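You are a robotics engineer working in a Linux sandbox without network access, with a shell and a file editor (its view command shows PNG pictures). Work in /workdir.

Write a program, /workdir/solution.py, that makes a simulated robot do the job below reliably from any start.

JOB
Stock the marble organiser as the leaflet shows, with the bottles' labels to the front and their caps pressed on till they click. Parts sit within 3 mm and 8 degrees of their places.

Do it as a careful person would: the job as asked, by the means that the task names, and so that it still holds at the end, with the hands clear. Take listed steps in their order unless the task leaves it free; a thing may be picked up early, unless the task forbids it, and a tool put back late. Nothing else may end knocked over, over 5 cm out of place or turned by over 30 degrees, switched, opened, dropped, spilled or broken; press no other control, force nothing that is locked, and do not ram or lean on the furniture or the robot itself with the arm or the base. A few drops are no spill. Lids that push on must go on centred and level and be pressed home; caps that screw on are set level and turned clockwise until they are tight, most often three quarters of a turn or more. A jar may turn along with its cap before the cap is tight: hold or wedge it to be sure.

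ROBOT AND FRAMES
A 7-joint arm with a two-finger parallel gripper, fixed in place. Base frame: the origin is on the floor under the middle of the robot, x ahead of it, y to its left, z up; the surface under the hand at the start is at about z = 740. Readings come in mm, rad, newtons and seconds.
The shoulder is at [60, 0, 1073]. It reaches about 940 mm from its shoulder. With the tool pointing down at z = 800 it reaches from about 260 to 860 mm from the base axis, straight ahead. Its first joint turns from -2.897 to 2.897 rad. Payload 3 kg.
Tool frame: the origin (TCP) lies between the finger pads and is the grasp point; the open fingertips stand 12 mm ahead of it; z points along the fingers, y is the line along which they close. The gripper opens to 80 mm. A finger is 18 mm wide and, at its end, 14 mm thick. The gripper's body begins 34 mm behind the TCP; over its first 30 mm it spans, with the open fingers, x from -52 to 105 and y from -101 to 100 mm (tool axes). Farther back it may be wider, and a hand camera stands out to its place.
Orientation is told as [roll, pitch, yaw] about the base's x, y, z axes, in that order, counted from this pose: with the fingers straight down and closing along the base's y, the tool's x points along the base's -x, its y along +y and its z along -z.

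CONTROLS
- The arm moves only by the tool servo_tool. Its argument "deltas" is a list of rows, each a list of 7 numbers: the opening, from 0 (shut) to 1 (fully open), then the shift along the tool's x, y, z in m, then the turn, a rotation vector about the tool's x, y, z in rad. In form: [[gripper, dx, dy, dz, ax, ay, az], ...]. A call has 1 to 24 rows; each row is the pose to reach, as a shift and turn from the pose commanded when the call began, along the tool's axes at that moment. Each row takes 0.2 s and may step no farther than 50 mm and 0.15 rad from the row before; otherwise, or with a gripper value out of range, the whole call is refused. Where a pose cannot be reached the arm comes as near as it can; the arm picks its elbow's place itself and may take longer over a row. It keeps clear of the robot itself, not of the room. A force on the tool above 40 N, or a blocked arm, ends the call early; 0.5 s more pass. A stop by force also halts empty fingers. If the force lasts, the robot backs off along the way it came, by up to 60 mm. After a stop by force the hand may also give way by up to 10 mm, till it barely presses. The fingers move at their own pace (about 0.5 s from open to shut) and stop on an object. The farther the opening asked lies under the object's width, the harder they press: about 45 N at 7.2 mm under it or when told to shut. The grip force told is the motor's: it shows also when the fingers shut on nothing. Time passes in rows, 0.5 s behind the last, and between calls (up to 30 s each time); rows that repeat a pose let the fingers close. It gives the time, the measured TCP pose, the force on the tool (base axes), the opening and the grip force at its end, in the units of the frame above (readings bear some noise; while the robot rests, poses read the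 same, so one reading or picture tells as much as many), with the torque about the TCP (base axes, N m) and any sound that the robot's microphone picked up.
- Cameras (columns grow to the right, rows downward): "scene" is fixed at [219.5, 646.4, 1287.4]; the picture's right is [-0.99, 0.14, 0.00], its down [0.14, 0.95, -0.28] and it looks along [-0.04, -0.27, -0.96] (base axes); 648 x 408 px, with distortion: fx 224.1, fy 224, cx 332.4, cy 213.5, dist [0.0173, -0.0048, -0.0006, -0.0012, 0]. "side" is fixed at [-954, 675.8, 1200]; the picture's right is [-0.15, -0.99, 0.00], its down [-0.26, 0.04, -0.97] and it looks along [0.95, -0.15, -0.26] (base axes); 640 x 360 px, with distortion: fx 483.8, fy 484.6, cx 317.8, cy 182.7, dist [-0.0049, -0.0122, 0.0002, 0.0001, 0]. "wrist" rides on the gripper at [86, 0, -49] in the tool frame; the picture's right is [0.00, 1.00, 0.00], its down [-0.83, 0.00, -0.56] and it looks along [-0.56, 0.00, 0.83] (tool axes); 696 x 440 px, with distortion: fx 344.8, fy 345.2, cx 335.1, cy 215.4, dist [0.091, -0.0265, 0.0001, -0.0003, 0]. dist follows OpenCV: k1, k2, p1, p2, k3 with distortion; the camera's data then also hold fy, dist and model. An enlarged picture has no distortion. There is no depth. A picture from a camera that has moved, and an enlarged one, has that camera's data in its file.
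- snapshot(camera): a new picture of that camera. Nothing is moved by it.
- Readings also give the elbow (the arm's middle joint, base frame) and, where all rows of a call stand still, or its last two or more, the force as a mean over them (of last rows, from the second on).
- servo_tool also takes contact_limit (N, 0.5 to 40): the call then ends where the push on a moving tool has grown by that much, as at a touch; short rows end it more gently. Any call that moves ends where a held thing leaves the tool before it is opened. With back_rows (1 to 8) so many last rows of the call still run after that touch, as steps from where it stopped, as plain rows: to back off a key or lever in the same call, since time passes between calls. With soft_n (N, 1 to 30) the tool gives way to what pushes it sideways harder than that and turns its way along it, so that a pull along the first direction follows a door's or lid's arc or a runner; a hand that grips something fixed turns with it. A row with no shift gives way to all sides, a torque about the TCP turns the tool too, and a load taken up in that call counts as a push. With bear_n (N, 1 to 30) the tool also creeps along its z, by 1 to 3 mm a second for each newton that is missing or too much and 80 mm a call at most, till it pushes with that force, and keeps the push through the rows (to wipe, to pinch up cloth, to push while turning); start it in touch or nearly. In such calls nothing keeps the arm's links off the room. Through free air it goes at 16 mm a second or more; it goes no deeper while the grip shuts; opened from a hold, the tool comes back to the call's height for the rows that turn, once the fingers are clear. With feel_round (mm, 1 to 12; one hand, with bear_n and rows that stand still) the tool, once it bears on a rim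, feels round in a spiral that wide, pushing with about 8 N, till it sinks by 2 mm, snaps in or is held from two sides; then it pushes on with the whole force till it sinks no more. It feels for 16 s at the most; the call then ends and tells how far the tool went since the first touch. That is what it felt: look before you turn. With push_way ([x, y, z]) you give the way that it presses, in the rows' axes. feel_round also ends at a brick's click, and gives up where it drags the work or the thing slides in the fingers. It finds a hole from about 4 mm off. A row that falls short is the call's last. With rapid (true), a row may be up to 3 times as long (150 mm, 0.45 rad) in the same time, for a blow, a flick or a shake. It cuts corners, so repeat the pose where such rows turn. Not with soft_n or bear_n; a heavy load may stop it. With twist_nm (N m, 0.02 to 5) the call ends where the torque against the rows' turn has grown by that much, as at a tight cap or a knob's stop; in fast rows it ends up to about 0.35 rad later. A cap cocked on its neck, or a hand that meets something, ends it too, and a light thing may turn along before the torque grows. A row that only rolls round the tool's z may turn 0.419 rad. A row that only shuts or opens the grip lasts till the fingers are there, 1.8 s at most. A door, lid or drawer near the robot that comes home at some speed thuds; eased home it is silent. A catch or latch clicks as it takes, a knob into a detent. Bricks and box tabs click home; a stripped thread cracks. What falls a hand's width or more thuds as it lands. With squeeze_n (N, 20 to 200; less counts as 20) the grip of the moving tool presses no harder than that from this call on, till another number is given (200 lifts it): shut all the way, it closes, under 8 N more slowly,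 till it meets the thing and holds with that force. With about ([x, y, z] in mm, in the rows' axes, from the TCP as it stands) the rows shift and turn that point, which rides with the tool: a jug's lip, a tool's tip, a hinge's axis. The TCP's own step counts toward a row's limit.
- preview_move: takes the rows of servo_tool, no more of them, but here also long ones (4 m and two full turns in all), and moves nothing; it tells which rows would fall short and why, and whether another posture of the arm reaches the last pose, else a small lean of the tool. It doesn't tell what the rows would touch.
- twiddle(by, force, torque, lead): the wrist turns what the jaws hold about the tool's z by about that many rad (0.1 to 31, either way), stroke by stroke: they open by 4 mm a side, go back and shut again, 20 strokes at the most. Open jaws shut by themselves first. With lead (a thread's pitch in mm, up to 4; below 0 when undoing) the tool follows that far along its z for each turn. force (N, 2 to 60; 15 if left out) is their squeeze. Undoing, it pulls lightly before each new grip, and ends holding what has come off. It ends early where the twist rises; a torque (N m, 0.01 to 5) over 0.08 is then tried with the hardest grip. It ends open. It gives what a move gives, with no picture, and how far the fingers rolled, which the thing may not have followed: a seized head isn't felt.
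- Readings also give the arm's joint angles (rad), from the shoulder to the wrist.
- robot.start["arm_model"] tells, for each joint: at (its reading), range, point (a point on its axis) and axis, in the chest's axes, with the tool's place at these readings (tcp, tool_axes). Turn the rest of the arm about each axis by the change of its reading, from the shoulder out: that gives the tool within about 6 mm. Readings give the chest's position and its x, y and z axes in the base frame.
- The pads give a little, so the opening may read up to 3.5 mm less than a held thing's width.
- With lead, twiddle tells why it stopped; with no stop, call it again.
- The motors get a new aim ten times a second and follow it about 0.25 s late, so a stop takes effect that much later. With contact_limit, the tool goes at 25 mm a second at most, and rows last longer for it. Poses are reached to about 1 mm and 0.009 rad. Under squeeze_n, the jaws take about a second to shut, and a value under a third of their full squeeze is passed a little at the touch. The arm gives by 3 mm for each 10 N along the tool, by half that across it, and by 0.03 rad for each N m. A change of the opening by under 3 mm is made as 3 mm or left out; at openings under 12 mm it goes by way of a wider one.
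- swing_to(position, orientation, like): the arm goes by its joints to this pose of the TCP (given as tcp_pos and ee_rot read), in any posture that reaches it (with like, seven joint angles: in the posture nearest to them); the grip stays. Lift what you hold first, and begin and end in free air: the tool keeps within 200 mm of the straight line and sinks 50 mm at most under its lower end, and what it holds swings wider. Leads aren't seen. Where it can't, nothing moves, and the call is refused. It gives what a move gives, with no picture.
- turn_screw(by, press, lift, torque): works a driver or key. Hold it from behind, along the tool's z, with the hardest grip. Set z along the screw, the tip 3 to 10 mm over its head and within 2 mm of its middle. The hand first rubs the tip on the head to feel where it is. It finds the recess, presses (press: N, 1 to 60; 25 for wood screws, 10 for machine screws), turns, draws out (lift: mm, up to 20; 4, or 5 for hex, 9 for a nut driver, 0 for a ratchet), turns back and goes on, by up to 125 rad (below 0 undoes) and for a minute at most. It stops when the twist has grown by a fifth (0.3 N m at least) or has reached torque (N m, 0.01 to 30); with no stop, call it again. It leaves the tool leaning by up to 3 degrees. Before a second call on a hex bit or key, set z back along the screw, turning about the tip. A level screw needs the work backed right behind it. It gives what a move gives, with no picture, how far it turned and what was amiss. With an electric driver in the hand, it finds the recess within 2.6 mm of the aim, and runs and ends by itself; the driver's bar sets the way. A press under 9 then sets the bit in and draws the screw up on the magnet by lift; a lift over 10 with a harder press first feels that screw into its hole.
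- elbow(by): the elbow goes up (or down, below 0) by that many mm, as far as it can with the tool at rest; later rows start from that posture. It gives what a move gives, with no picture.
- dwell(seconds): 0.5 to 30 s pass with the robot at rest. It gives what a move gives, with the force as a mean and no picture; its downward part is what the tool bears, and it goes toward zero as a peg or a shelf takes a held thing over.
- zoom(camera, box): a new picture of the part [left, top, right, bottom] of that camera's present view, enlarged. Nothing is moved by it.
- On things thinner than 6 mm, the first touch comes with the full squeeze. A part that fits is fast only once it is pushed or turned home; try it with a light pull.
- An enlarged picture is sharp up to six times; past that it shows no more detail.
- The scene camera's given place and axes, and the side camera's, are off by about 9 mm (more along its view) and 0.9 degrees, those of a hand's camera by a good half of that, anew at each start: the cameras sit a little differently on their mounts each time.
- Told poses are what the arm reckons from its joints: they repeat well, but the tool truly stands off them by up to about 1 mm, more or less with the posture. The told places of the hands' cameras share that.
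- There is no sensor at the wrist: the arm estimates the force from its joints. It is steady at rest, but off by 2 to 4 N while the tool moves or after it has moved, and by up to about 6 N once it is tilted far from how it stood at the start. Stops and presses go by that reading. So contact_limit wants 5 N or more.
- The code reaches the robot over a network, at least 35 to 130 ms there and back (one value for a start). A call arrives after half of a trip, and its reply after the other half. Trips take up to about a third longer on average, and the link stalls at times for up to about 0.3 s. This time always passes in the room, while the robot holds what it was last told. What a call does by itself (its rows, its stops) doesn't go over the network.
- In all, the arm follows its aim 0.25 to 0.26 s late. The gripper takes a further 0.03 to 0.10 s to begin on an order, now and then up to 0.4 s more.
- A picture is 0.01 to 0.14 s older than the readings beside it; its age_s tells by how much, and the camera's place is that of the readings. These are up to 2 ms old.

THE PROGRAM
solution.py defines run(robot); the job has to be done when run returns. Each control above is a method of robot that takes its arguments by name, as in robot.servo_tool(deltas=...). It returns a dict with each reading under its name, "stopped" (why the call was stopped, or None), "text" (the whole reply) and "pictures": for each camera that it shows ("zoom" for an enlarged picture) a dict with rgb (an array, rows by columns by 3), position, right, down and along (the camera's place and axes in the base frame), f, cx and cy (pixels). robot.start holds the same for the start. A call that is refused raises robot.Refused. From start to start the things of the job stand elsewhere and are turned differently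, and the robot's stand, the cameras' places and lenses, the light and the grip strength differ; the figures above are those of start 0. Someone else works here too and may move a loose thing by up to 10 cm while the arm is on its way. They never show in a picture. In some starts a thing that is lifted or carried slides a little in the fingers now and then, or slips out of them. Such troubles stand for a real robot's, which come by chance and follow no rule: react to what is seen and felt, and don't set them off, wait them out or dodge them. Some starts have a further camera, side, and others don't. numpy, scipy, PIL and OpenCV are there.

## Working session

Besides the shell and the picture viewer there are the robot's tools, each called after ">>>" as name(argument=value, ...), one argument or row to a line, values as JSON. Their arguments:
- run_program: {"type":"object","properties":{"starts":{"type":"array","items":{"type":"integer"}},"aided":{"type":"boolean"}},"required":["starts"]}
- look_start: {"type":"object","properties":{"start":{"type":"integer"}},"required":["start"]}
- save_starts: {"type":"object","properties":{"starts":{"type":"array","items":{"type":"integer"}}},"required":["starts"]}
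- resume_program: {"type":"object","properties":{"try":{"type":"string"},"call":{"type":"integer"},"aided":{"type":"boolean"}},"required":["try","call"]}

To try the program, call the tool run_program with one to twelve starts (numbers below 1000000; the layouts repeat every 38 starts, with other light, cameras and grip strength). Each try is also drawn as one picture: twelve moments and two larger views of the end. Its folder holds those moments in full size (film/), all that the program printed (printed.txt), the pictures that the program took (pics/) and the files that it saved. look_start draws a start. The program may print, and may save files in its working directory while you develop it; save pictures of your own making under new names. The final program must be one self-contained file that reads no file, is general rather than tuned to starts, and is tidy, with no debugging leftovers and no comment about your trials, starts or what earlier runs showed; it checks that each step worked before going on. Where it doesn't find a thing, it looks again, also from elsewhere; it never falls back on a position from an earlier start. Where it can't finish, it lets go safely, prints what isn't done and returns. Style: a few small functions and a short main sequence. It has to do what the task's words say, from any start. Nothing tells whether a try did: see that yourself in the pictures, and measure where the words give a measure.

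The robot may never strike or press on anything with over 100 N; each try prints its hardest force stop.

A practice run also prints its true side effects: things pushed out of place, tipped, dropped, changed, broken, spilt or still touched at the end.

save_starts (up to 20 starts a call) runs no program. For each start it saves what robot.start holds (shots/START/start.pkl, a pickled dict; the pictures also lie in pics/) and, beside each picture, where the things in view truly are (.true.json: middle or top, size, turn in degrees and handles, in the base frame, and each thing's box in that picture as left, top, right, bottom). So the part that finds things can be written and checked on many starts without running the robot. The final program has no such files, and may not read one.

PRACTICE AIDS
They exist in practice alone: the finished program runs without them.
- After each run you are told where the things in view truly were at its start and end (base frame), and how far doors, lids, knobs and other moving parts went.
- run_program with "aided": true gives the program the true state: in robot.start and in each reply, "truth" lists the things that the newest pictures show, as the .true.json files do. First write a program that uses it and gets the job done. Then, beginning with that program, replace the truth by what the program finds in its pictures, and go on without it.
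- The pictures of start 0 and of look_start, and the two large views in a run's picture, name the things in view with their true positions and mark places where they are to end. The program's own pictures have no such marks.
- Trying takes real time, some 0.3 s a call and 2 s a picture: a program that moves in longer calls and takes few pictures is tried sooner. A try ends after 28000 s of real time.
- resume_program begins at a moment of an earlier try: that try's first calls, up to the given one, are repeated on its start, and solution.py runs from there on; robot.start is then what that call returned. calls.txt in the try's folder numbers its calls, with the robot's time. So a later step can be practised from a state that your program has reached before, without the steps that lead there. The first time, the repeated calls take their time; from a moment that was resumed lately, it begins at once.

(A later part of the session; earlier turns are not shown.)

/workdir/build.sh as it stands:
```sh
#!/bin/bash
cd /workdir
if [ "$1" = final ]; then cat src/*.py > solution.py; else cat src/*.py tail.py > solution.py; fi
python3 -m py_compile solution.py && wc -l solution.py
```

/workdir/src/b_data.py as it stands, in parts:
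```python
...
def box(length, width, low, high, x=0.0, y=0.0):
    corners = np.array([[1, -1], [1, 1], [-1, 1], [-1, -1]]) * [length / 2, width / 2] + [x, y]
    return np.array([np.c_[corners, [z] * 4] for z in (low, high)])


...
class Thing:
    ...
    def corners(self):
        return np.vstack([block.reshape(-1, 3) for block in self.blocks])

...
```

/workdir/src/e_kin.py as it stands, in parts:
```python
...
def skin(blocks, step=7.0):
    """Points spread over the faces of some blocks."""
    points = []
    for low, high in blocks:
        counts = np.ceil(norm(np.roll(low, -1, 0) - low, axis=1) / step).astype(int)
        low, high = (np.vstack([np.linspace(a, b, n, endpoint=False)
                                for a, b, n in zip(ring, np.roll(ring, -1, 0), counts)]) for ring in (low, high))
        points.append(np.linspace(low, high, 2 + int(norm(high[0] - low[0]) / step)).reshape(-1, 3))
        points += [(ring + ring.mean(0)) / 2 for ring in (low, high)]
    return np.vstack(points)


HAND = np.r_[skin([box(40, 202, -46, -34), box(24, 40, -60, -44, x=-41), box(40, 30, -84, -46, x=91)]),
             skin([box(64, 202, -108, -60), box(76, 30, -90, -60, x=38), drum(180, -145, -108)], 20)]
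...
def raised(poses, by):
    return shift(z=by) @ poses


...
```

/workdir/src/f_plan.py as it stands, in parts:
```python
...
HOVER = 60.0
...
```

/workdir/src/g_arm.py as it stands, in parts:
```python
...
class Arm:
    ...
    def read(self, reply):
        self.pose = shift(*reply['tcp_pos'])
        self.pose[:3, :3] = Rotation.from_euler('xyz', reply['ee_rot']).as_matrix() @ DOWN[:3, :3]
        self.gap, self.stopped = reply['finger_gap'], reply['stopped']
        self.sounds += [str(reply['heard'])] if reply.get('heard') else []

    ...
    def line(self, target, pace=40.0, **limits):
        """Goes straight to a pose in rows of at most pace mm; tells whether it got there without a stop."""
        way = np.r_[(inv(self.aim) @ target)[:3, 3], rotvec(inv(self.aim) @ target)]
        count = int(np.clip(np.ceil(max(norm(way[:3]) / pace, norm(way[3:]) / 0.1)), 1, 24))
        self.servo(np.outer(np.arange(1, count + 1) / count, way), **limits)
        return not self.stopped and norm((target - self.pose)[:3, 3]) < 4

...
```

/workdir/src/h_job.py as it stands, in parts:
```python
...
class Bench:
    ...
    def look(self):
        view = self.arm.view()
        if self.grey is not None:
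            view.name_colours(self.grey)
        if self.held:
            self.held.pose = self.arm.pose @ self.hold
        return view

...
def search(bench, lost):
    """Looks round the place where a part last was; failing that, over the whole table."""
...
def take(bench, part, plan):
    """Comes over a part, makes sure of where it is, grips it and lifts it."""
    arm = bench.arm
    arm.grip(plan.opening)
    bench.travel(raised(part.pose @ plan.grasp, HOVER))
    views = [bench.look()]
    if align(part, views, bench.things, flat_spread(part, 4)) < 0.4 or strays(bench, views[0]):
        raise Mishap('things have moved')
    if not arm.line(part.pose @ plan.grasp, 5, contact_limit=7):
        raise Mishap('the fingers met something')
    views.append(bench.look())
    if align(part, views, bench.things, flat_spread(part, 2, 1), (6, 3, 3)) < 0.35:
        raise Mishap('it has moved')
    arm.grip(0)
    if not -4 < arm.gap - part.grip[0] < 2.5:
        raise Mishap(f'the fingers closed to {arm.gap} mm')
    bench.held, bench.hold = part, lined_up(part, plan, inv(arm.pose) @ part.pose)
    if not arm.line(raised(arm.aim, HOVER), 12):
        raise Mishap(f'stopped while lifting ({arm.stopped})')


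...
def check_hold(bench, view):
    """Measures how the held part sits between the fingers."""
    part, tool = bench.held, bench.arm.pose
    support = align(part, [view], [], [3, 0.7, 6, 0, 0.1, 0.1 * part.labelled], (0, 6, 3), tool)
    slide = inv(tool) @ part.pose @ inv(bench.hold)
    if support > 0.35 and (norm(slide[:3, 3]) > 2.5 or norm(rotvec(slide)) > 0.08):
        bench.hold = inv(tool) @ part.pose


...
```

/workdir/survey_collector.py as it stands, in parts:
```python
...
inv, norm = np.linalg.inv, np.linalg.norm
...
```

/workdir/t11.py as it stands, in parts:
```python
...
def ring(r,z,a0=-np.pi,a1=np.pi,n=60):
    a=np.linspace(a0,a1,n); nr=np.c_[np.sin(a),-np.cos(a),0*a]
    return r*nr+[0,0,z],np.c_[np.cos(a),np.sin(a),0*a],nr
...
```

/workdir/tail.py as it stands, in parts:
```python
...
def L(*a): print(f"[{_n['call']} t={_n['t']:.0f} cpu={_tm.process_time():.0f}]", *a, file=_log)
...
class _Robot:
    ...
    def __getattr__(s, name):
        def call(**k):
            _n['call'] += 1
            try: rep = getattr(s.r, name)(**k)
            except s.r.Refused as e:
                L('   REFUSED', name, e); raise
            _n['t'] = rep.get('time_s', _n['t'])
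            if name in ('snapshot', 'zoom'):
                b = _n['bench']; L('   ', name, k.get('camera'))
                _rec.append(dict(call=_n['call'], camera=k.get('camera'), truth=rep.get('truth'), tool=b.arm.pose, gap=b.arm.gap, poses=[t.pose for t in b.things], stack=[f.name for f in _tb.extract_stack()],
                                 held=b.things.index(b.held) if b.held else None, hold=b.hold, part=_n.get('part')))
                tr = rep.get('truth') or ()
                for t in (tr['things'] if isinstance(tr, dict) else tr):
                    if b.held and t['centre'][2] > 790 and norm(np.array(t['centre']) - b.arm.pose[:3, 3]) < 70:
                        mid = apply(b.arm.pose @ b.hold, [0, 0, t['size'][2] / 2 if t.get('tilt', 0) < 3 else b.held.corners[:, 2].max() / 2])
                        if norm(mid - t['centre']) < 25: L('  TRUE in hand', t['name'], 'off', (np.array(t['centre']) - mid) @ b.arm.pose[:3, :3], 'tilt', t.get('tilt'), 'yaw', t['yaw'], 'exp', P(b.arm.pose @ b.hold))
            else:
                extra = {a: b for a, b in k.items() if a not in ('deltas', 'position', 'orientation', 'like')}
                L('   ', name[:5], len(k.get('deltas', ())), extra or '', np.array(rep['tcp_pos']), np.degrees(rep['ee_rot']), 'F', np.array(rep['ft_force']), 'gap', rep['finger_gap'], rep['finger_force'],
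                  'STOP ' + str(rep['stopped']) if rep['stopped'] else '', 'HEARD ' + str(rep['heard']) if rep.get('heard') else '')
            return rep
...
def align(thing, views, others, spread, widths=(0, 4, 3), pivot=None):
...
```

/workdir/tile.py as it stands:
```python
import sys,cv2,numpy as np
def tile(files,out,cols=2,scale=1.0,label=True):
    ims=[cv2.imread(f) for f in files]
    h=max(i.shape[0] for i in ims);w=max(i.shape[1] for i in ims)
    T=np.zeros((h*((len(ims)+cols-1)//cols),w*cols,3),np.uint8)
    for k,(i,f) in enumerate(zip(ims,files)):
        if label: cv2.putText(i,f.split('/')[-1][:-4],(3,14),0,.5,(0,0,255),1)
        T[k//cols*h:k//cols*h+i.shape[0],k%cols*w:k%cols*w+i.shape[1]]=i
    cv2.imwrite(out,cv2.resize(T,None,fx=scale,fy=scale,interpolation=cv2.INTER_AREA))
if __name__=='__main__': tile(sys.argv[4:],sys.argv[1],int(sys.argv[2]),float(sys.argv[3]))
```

```bash
cd /workdir; cat > ev.py <<'EOF'
import sys,re,numpy as np
# prints the notable events of runs
for d in sys.argv[1:]:
    print('==',d)
    part=''
    for l in open(d+'/log.txt'):
        l=re.sub(r' cpu=\d+','',l.rstrip())
        m=re.search(r'STOCK (.*)',l)
        if m: part=m[1]
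        show=False
        m=re.search(r'TRUE in hand.*off \[(.*?)\] tilt (\S+)',l)
        if m and (np.abs(np.array(m[1].split(),float)).max()>2.2): show=True; l=l[:l.index('exp')]
        if re.search(r'-> False|RECOVER|strays|REFUSED|left the tool|staged=True|None$|Traceback',l) or ('HEARD' in l and 'snap' not in l): show=True
        m=re.search(r'align#.* s=([\d.]+) d=\[(.*?)\] rv\[(.*?)\]',l)
        if m and 'organiser n=1 s=0.9' not in l and ' n=12' not in l and not re.search(r'align#1 ',l):
            dd,rv=np.array(m[2].split(),float),np.array(m[3].split(),float)
            if float(m[1])<.5 or abs(dd).max()>2.5 or abs(rv[:2]).max()>2.5: show=True; l=l[:l.index('->')]
        if show: print(part[:7].ljust(7),re.sub(r' +',' ',l)[:170])
EOF
python3 ev.py runs/016_start{1,2,3,6}
```

```text
== runs/016_start1
shampoo [54 t=116] in_place -> False
shampoo [63 t=127] align#16 shampoo bottle n=1 s=0.55 d=[0.2 0.3 3. ] rv[ 0.1 -5.5 -5.4] 
shampoo [66 t=132] sink -> False
shampoo [69 t=134] TRUE in hand small shampoo bottle off [ 0.1 -0.2 -3.8] tilt 5 yaw -49.0 
cap     [148 t=267] align#41 cap n=2 s=0.48 d=[ 0.3 -0.1 0.3] rv[0. 0. 0.] 
cap     [152 t=272] align#42 cap n=1 s=0.58 d=[ 0.6 -0. 0.6] rv[ 0. -3.8 0. ] 
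cap     [180 t=312] sink -> False
cap     [183 t=315] align#49 cap n=1 s=0.56 d=[0.2 0.1 0.2] rv[ 0. -3.7 0. ] 
cap     [211 t=358] sink -> False
cap     [214 t=361] align#56 cap n=1 s=0.58 d=[ 0.5 0.1 -1.2] rv[0. 6.4 0. ] 
glass   [277 t=459] align#69 glass n=1 s=0.49 d=[ 0.1 -0.5 0. ] rv[0. 0. 0.] 
glass   [293 t=481] align#73 glass n=2 s=0.49 d=[-0.1 0. -0.2] rv[ 0. 0.2 -0. ] 
shower  [348 t=568] sink -> False
shower  [351 t=570] TRUE in hand shower cap carton off [ 2.6 -0.2 -3.1] tilt 1 yaw -45.0 
sewing  [376 t=619] sink -> False
sewing  [379 t=622] TRUE in hand sewing kit carton off [ 2.3 -0.6 -3.3] tilt 2 yaw -45.0 
card    [400 t=655] align#101 card n=1 s=0.56 d=[-2.4 -0.3 -3.7] rv[ 0. 0.4 -0. ] 
card    [403 t=659] sink -> False
card    [406 t=661] TRUE in hand welcome card off [1.9 0.4 3.4] tilt 1 yaw -45.0 
card    [406 t=661] align#103 card n=1 s=0.57 d=[-1.9 0.5 0.3] rv[-0. 3.7 -0. ] 
card    [410 t=674] sink -> False
card    [413 t=677] TRUE in hand welcome card off [4.8 1.3 2.4] tilt 10 yaw -45.0 
card    [413 t=677] align#105 card n=1 s=0.62 d=[2.9 0.5 1.6] rv[ 0. 7.3 -0. ] 
card    [417 t=698] sink -> False
card    [420 t=700] TRUE in hand welcome card off [ 2.6 0.1 -3. ] tilt 9 yaw -45.0 
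card    [420 t=700] align#107 card n=1 s=0.63 d=[ 2.6 -0.1 6.6] rv[0. 7.5 0. ] 
card    [430 t=721] align#109 card n=2 s=0.15 d=[1.6 1. 0.2] rv[-0.5 0.5 0. ] 
card    [430 t=721] align#110 card n=2 s=0.84 d=[ 1.2 -1.2 7.4] rv[ 2.8 -3.9 0.6] 
card    [430 t=721] in_place -> False
cotton  [459 t=764] align#118 cotton pad jar n=1 s=0.70 d=[-3.9 -0. 3.6] rv[-0. 4.4 0. ] 
== runs/016_start2
        [27 t=51] spot -> cap 0.45 None
shampoo [44 t=91] align#10 shampoo bottle n=1 s=0.54 d=[0.1 0.3 3.2] rv[ 0. -5.4 -3.2] 
shampoo [47 t=96] sink -> False
shampoo [50 t=98] TRUE in hand small shampoo bottle off [-0.3 -0.1 -3.4] tilt 6 yaw -92.0 
shampoo [50 t=98] align#12 shampoo bottle n=1 s=0.63 d=[ 3.1 0.1 -2.2] rv[-0. -1.3 3.6] 
cap     [132 t=218] align#36 cap n=1 s=0.63 d=[ 1.3 0.3 -0.9] rv[-0. 2.7 0. ] 
cap     [135 t=222] sink -> False
cap     [138 t=225] align#38 cap n=1 s=0.63 d=[ 0.3 -0.1 0.1] rv[ 0. -2.8 0. ] 
cap     [164 t=277] align#43 cap n=1 s=0.64 d=[ 1.8 -0.2 -1.7] rv[ 0. 3. -0.] 
cap     [189 t=314] align#48 cap n=1 s=0.56 d=[0. 0.2 0.5] rv[ 0. -4. -0.] 
cap     [192 t=318] sink -> False
cap     [195 t=321] align#50 cap n=1 s=0.58 d=[0.2 0.3 0.2] rv[-0. -3.5 -0. ] 
cap     [210 t=344] RECOVER cap
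cap     [250 t=421] sink -> False
cap     [253 t=424] align#57 cap n=1 s=0.70 d=[-0.2 0. 0.7] rv[-0. -2.8 -0. ] 
sewing  [387 t=616] sink -> False
card    [411 t=650] align#94 card n=1 s=0.62 d=[ 0.8 -0.1 -2.6] rv[0. 0.4 0. ] 
== runs/016_start3
        [27 t=52] spot -> cap 0.45 None
cap     [128 t=213] align#34 cap n=1 s=0.60 d=[ 1.5 0.3 -0.3] rv[ 0. -3.8 -0. ] 
cap     [153 t=251] align#39 cap n=1 s=0.46 d=[ 0.8 -0. -0.8] rv[0. 0.8 0. ] 
cap     [178 t=289] align#44 cap n=1 s=0.53 d=[0.3 0.2 0.6] rv[ 0. -4.1 0. ] 
cap     [193 t=311] RECOVER cap
cap     [230 t=387] align#49 cap n=1 s=0.56 d=[ 0.8 0.2 -0.4] rv[ 0. -4. -0.] 
dental  [286 t=466] align#63 dental kit n=1 s=0.38 d=[4. 0.2 0. ] rv[ 0. 0. -0.1] 
dental  [286 t=466] RECOVER dental kit
card    [391 t=630] align#86 card n=1 s=0.64 d=[-1.9 0.1 -0.9] rv[-0. 3.3 -0. ] 
bamboo  [453 t=719] align#101 bamboo lid n=1 s=0.46 d=[ 1.1 0.2 -1.4] rv[ 0. -2.4 0. ] 
== runs/016_start6
shampoo [46 t=96] align#10 shampoo bottle n=1 s=0.54 d=[-1.6 0.7 4. ] rv[-0. -4.8 -8.5] 
shampoo [49 t=101] sink -> False
shampoo [52 t=103] TRUE in hand small shampoo bottle off [ 2.1 -0.5 -3.9] tilt 5 yaw -52.0 
conditi [74 t=140] align#18 conditioner bottle n=1 s=0.65 d=[3.3 0. 0.9] rv[-0.1 -6.5 -0.1] 
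lotion  [116 t=207] align#30 lotion bottle n=1 s=0.61 d=[2.2 0.2 1.6] rv[-0. -6. -0.7] 
cap     [135 t=236] align#36 cap n=1 s=0.54 d=[ 0.5 0.4 -0.4] rv[ 0. -4.1 0. ] 
cap     [138 t=242] sink -> False
cap     [141 t=244] align#38 cap n=1 s=0.60 d=[ 1.9 0. -1.7] rv[-0. 2.8 -0. ] 
cap     [169 t=297] sink -> False
cap     [197 t=341] align#50 cap n=1 s=0.54 d=[ 0.1 -0.1 0.4] rv[-0. -4.1 -0. ] 
cap     [222 t=381] align#55 cap n=1 s=0.65 d=[ 2.7 -0. -2. ] rv[-0. 2.8 0. ] 
cap     [225 t=386] sink -> False
cap     [228 t=389] align#57 cap n=1 s=0.53 d=[-2.3 0.6 1.6] rv[-0. -6.3 -0. ] 
comb    [308 t=514] RECOVER comb
comb    [324 t=543] RECOVER comb
comb    [340 t=573] RECOVER comb
comb    [356 t=602] RECOVER comb
comb    [368 t=620] stock -> False
shower  [379 t=640] align#81 shower cap n=1 s=0.81 d=[-2.8 0.1 2.1] rv[-0. 2. 0.] 
card    [422 t=714] align#91 card n=1 s=0.64 d=[-3.2 0.4 3.4] rv[0. 1.3 0. ] 
card    [425 t=719] sink -> False
card    [428 t=721] TRUE in hand welcome card off [ 3. -0.4 -4.1] tilt 1 yaw -45.0 
card    [428 t=721] align#93 card n=1 s=0.62 d=[ 2.2 0.1 -6.3] rv[0. 3. 0.] 
bamboo  [482 t=801] align#106 bamboo lid n=1 s=0.00 d=[-2.8 -2.9 0. ] rv[0. 0. 0.] 
bamboo  [482 t=801] RECOVER bamboo lid
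bamboo  [493 t=817] strays -> ['bamboo lid']
bamboo  [493 t=817] strays -> ['bamboo lid']
bamboo  [493 t=817] strays -> ['bamboo lid']
bamboo  [493 t=817] strays -> ['bamboo lid']
```

```bash
cd /workdir; lg(){ grep -v 'label_turn' runs/$1/log.txt | awk -F'[][ ]' -v a=$2 -v b=$3 '$2>=a && $2<=b' | sed 's/ cpu=[0-9]*//; s/  */ /g; s/stopped in row/row/; s/the force on the tool changed.*/TOUCH/' | cut -c1-${4:-190}; }; declare -f lg > lg.sh; lg 016_start6 302 309; lg 016_start6 27 27 | grep spot; lg 016_start1 44 56; lg 016_start2 27 27 | grep 'cap'; lg 016_start2 210 245 | grep 'spot -> cap'
```

```text
[302 t=504] swing 0 [329. 488.6 873.4] [-0.1 0. 80.2] F [-1.3 1.8 0.5] gap 80.0 0.0 
[303 t=504] snapshot wrist
[303 t=504] align#74 dental kit n=2 s=0.71 d=[ 0.2 1.6 -0.8] rv[ 0.8 -0.2 -0.3] -> [333.4 511.8 745.2] rv[ 0.6 -0.5 -45.1]
[303 t=504] in_place -> True
[303 t=504] stock -> True
[303 t=504] STOCK comb
[303 t=504] choose -> staged=False grasp [ 0. 0. 34.] rpy[0. 0. 0.] open 30 target [-76. -25.5 7.8] rv[ 0. -6.3 179.9]
[303 t=504] TAKE comb
[304 t=507] servo 1 {'squeeze_n': 20} [329. 488.6 873.3] [-0.1 0.1 80.1] F [-1.1 1.8 0.5] gap 30.0 0.1 
[305 t=509] swing 0 [276.8 639.9 859.9] [ 0. 0.2 49.7] F [-0.4 0.1 0. ] gap 30.0 0.0 
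[306 t=510] servo 2 [277.1 639.7 833.7] [ 0.1 0.1 49.8] F [0.4 0.5 1. ] gap 30.0 0.0 
[307 t=510] snapshot wrist
[307 t=510] align#75 comb n=1 s=0.89 d=[ 0.5 -0.1 0. ] rv[ 0. 0. -0.1] -> [277.3 639.7 740. ] rv[ 0. 0. 49.5]
[308 t=514] servo 13 {'contact_limit': 7} [278. 640.3 785.5] [ 0. 0.1 49.8] F [1. 0.8 1.6] gap 30.0 0.0 STOP row 13: TOUCH
[308 t=514] RECOVER comb
[309 t=514] servo 1 {'squeeze_n': 20} [277.9 640.2 785.6] [ 0. 0.1 49.9] F [1. 1. 1.5] gap 30.0 0.0 
[27 t=53] spot -> leaflet 0.67 [577.1 587.9 740. ] rv[ 0. 0. -47.1]
[27 t=53] spot -> dental kit 0.83 [ 82.9 753.1 740. ] rv[ 0. 0. -38.9]
[27 t=53] spot -> glass 0.73 [521.2 547.2 740. ] rv[ 0. 0. -45.]
[27 t=53] spot -> glass 0.66 [684. 404.9 740. ] rv[ 0. 0. -45.]
[27 t=53] spot -> cotton pad jar 0.67 [502.3 252.4 740. ] rv[ 0. 0. -45.]
[27 t=53] spot -> comb 0.91 [276.9 639.4 740. ] rv[ 0. 0. 49.6]
[27 t=53] spot -> bath salts jar 0.82 [782.7 98. 740. ] rv[ 0. 0. -45.]
[27 t=53] spot -> sewing kit 0.87 [640.1 331.7 740. ] rv[ 0. 0. 109.7]
[27 t=53] spot -> shower cap 0.93 [710.3 298.8 740. ] rv[ 0. 0. 24.3]
[27 t=53] spot -> shampoo bottle 0.86 [138.6 580.8 740. ] rv[ 0. 0. -45.]
[27 t=53] spot -> conditioner bottle 0.90 [190.9 634.8 740. ] rv[ 0. 0. -45.]
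[27 t=53] spot -> bath gel bottle 0.93 [188.2 726.7 740. ] rv[ 0. 0. -45.]
[27 t=53] spot -> lotion bottle 0.90 [101.3 625.2 740. ] rv[ 0. 0. -45.]
[27 t=53] spot -> card 0.69 [668.1 138.8 744. ] rv[ 0. 0. 45.1]
[27 t=53] spot -> bamboo lid 0.90 [594.3 208.6 740. ] rv[ 0. 0. -45.]
[27 t=53] spot -> cork 0.84 [592. 485.1 740. ] rv[ 0. 0. -45.]
[27 t=53] spot -> cap 0.91 [157.1 521.3 740. ] rv[ 0. 0. -45.]
[27 t=53] spot -> cap 0.91 [ 93.7 484.4 740. ] rv[ 0. 0. -45.]
[27 t=53] spot -> cap 0.91 [ 63.9 693.1 740. ] rv[ 0. 0. -45.]
[27 t=53] spot -> cap 0.89 [ 70.9 525.1 740. ] rv[ 0. 0. -45.]
[44 t=97] snapshot wrist
[44 t=97] TRUE in hand small shampoo bottle off [ 1.4 -0.6 -1.1] tilt 0 yaw -50.0 exp [396.4 524.5 790.9] rv[ -0.2 0.1 -45.3]
[44 t=97] align#10 shampoo bottle n=1 s=0.55 d=[-0.1 0. -1.2] rv[ 0.1 2.2 -2.9] -> [397.4 525.6 792.1] rv[ 1.9 -0.7 -42.4]
[44 t=97] align#11 organiser n=1 s=0.77 d=[ 0.2 -0.1 -0.4] rv[0. 0. 0.] -> [445.2 374.5 739.6] rv[ 0. 0. -45.]
[44 t=97] SINK
[45 t=98] servo 2 [397.3 525. 817.9] [ -0.1 -0.2 -135. ] F [ 0.5 -0.2 0.7] gap 27.8 19.2 
[46 t=100] servo 4 {'contact_limit': 7} [397.3 524.8 801.3] [ 0. -0.2 -134.9] F [ 0.3 -0.6 -0.9] gap 27.8 18.9 
[47 t=103] servo 12 {'contact_limit': 6} [396.3 524.6 787.6] [ 0. -0.2 -134.9] F [ 0.3 -0.6 0.8] gap 27.8 19.2 STOP row 12: TOUCH
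[47 t=103] sink -> True
[48 t=104] servo 1 {'squeeze_n': 20} [397.2 524.2 787.6] [ 0. -0.2 -134.9] F [ 0.2 -0.1 0. ] gap 36.0 0.0 
[49 t=106] servo 7 [397. 524.7 847.8] [ 0. -0.1 -135. ] F [ 1.9 0.2 -2.5] gap 36.0 0.0 
[49 t=106] IN_PLACE shampoo bottle
[50 t=107] servo 1 {'squeeze_n': 20} [397. 524.7 847.7] [ 0. -0.1 -134.9] F [ 1.9 0.1 -2.4] gap 79.9 0.0 
[51 t=113] swing 0 [375. 521.1 889.8] [-0.1 -0.2 10.1] F [-0.3 -0.6 -1.2] gap 79.9 0.0 
[52 t=113] snapshot wrist
[53 t=116] swing 0 [392.8 502.6 889.4] [ 0.2 -0.2 79.9] F [ 0.5 0.6 -1.4] gap 79.9 0.0 
[54 t=116] snapshot wrist
[54 t=116] align#12 shampoo bottle n=2 s=0.82 d=[-0.4 -0.7 0. ] rv[0. 0. 2.6] -> [396.1 524.5 746. ] rv[ 0. 0. -50.3]
[54 t=116] align#13 shampoo bottle n=2 s=0.83 d=[ 0.2 0.2 -0.1] rv[ 0.2 -0.2 -0.2] -> [396.4 524.4 745.9] rv[ 0. -0.3 -50.5]
[54 t=116] in_place -> False
[54 t=116] choose -> staged=False grasp [ 0. 0. 42.] rpy[ 0. 0. 105.] open 44 target [-140. 72. 6.] rv[0. 0. 0.]
[54 t=116] TAKE shampoo bottle
[55 t=118] servo 1 {'squeeze_n': 20} [392.8 502.6 889.3] [ 0.2 -0.2 79.8] F [ 0.4 0.6 -1.4] gap 45.1 0.0 
[56 t=120] swing 0 [395.6 524.3 847.7] [-0.3 0. 54.5] F [ 0. 0.3 -0.2] gap 45.1 0.0 
[27 t=51] spot -> shower cap 0.93 [ 634.5 -361.5 740. ] rv[0. 0. 7.7]
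[27 t=51] spot -> cap 0.89 [413.4 172.9 740. ] rv[ -0. -0. -90.]
[27 t=51] spot -> cap 0.92 [318.2 150.8 740. ] rv[ -0. -0. -90.]
[27 t=51] spot -> cap 0.91 [477.6 387.5 740. ] rv[ -0. -0. -90.]
[27 t=51] spot -> cap 0.45 None
[237 t=394] spot -> cap 0.88 [342.9 322.4 740. ] rv[ -0. -0. -90.]
```

```bash
cd /workdir; n=$(grep -m1 'align.* comb n=1' runs/016_start6/log.txt | sed 's/.*align#\([0-9]*\).*/\1/'); python3 tile.py v/a.png 2 0.6 runs/016_start6/a$(printf %03d $n).jpg runs/016_start3/a063.jpg runs/016_start1/a016.jpg runs/016_start1/a101.jpg
```

```text
(no output)
```

View /workdir/v/a.png

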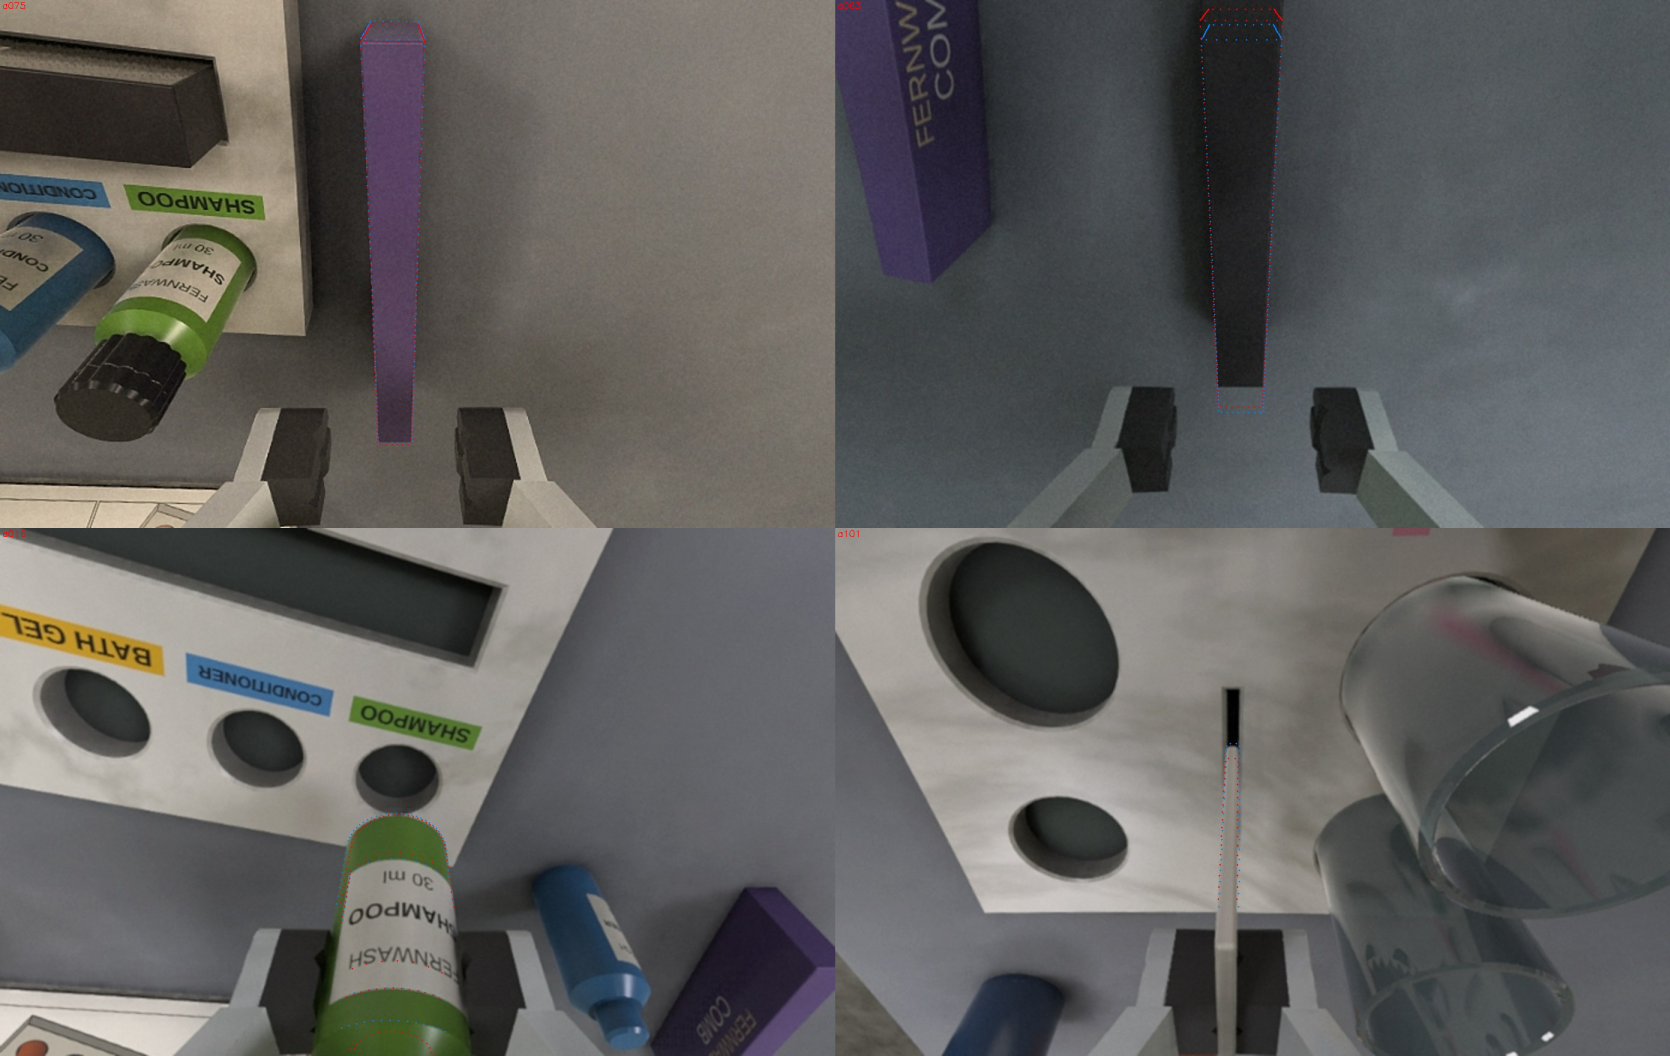

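```bash
cd /workdir; python3 - <<'EOF'
def sub(f,a,b):
    s=open(f).read(); assert a in s,(f,a); open(f,'w').write(s.replace(a,b,1))
sub('src/e_kin.py',"        points += [(ring + ring.mean(0)) / 2 for ring in (low, high)]\n","        points += [np.linspace(ring, ring.mean(0), 4)[1:3].reshape(-1, 3) for ring in (low, high)]\n")
sub('src/e_kin.py',"HAND = np.r_[skin([box(40, 202, -46, -34), ","HAND = np.r_[skin([box(40, 202, -46, -34), box(14, 202, -34, -34), ")
sub('src/h_job.py',"    if support > 0.35 and (","    if support > 1.35 and (")
sub('src/h_job.py',"    part, tool = bench.held, bench.arm.pose\n    support = align(part,","    part, tool = bench.held, bench.arm.pose\n    support = align(replace(part),")
sub('src/h_job.py',"""    if not arm.line(raised(arm.aim, HOVER), 12):""","""    bench.look()
    if not arm.line(raised(arm.aim, HOVER), 12):""")
sub('tail.py',"if b.held and t['centre'][2] > 790 and norm(np.array(t['centre']) - b.arm.pose[:3, 3]) < 70:","if b.held and abs(t['size'][0] - np.ptp(b.held.corners[:, 0])) < 1.5 and norm(np.array(t['centre']) - b.arm.pose[:3, 3]) < 90:")
sub('tail.py',"t['size'][2] / 2 if t.get('tilt', 0) < 3 else b.held.corners[:, 2].max() / 2","b.held.corners[:, 2].max() / 2 + .3")
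sub('tail.py',"< 25: L(","< 40: L(")
EOF
./build.sh
```

```text
1160 solution.py
```

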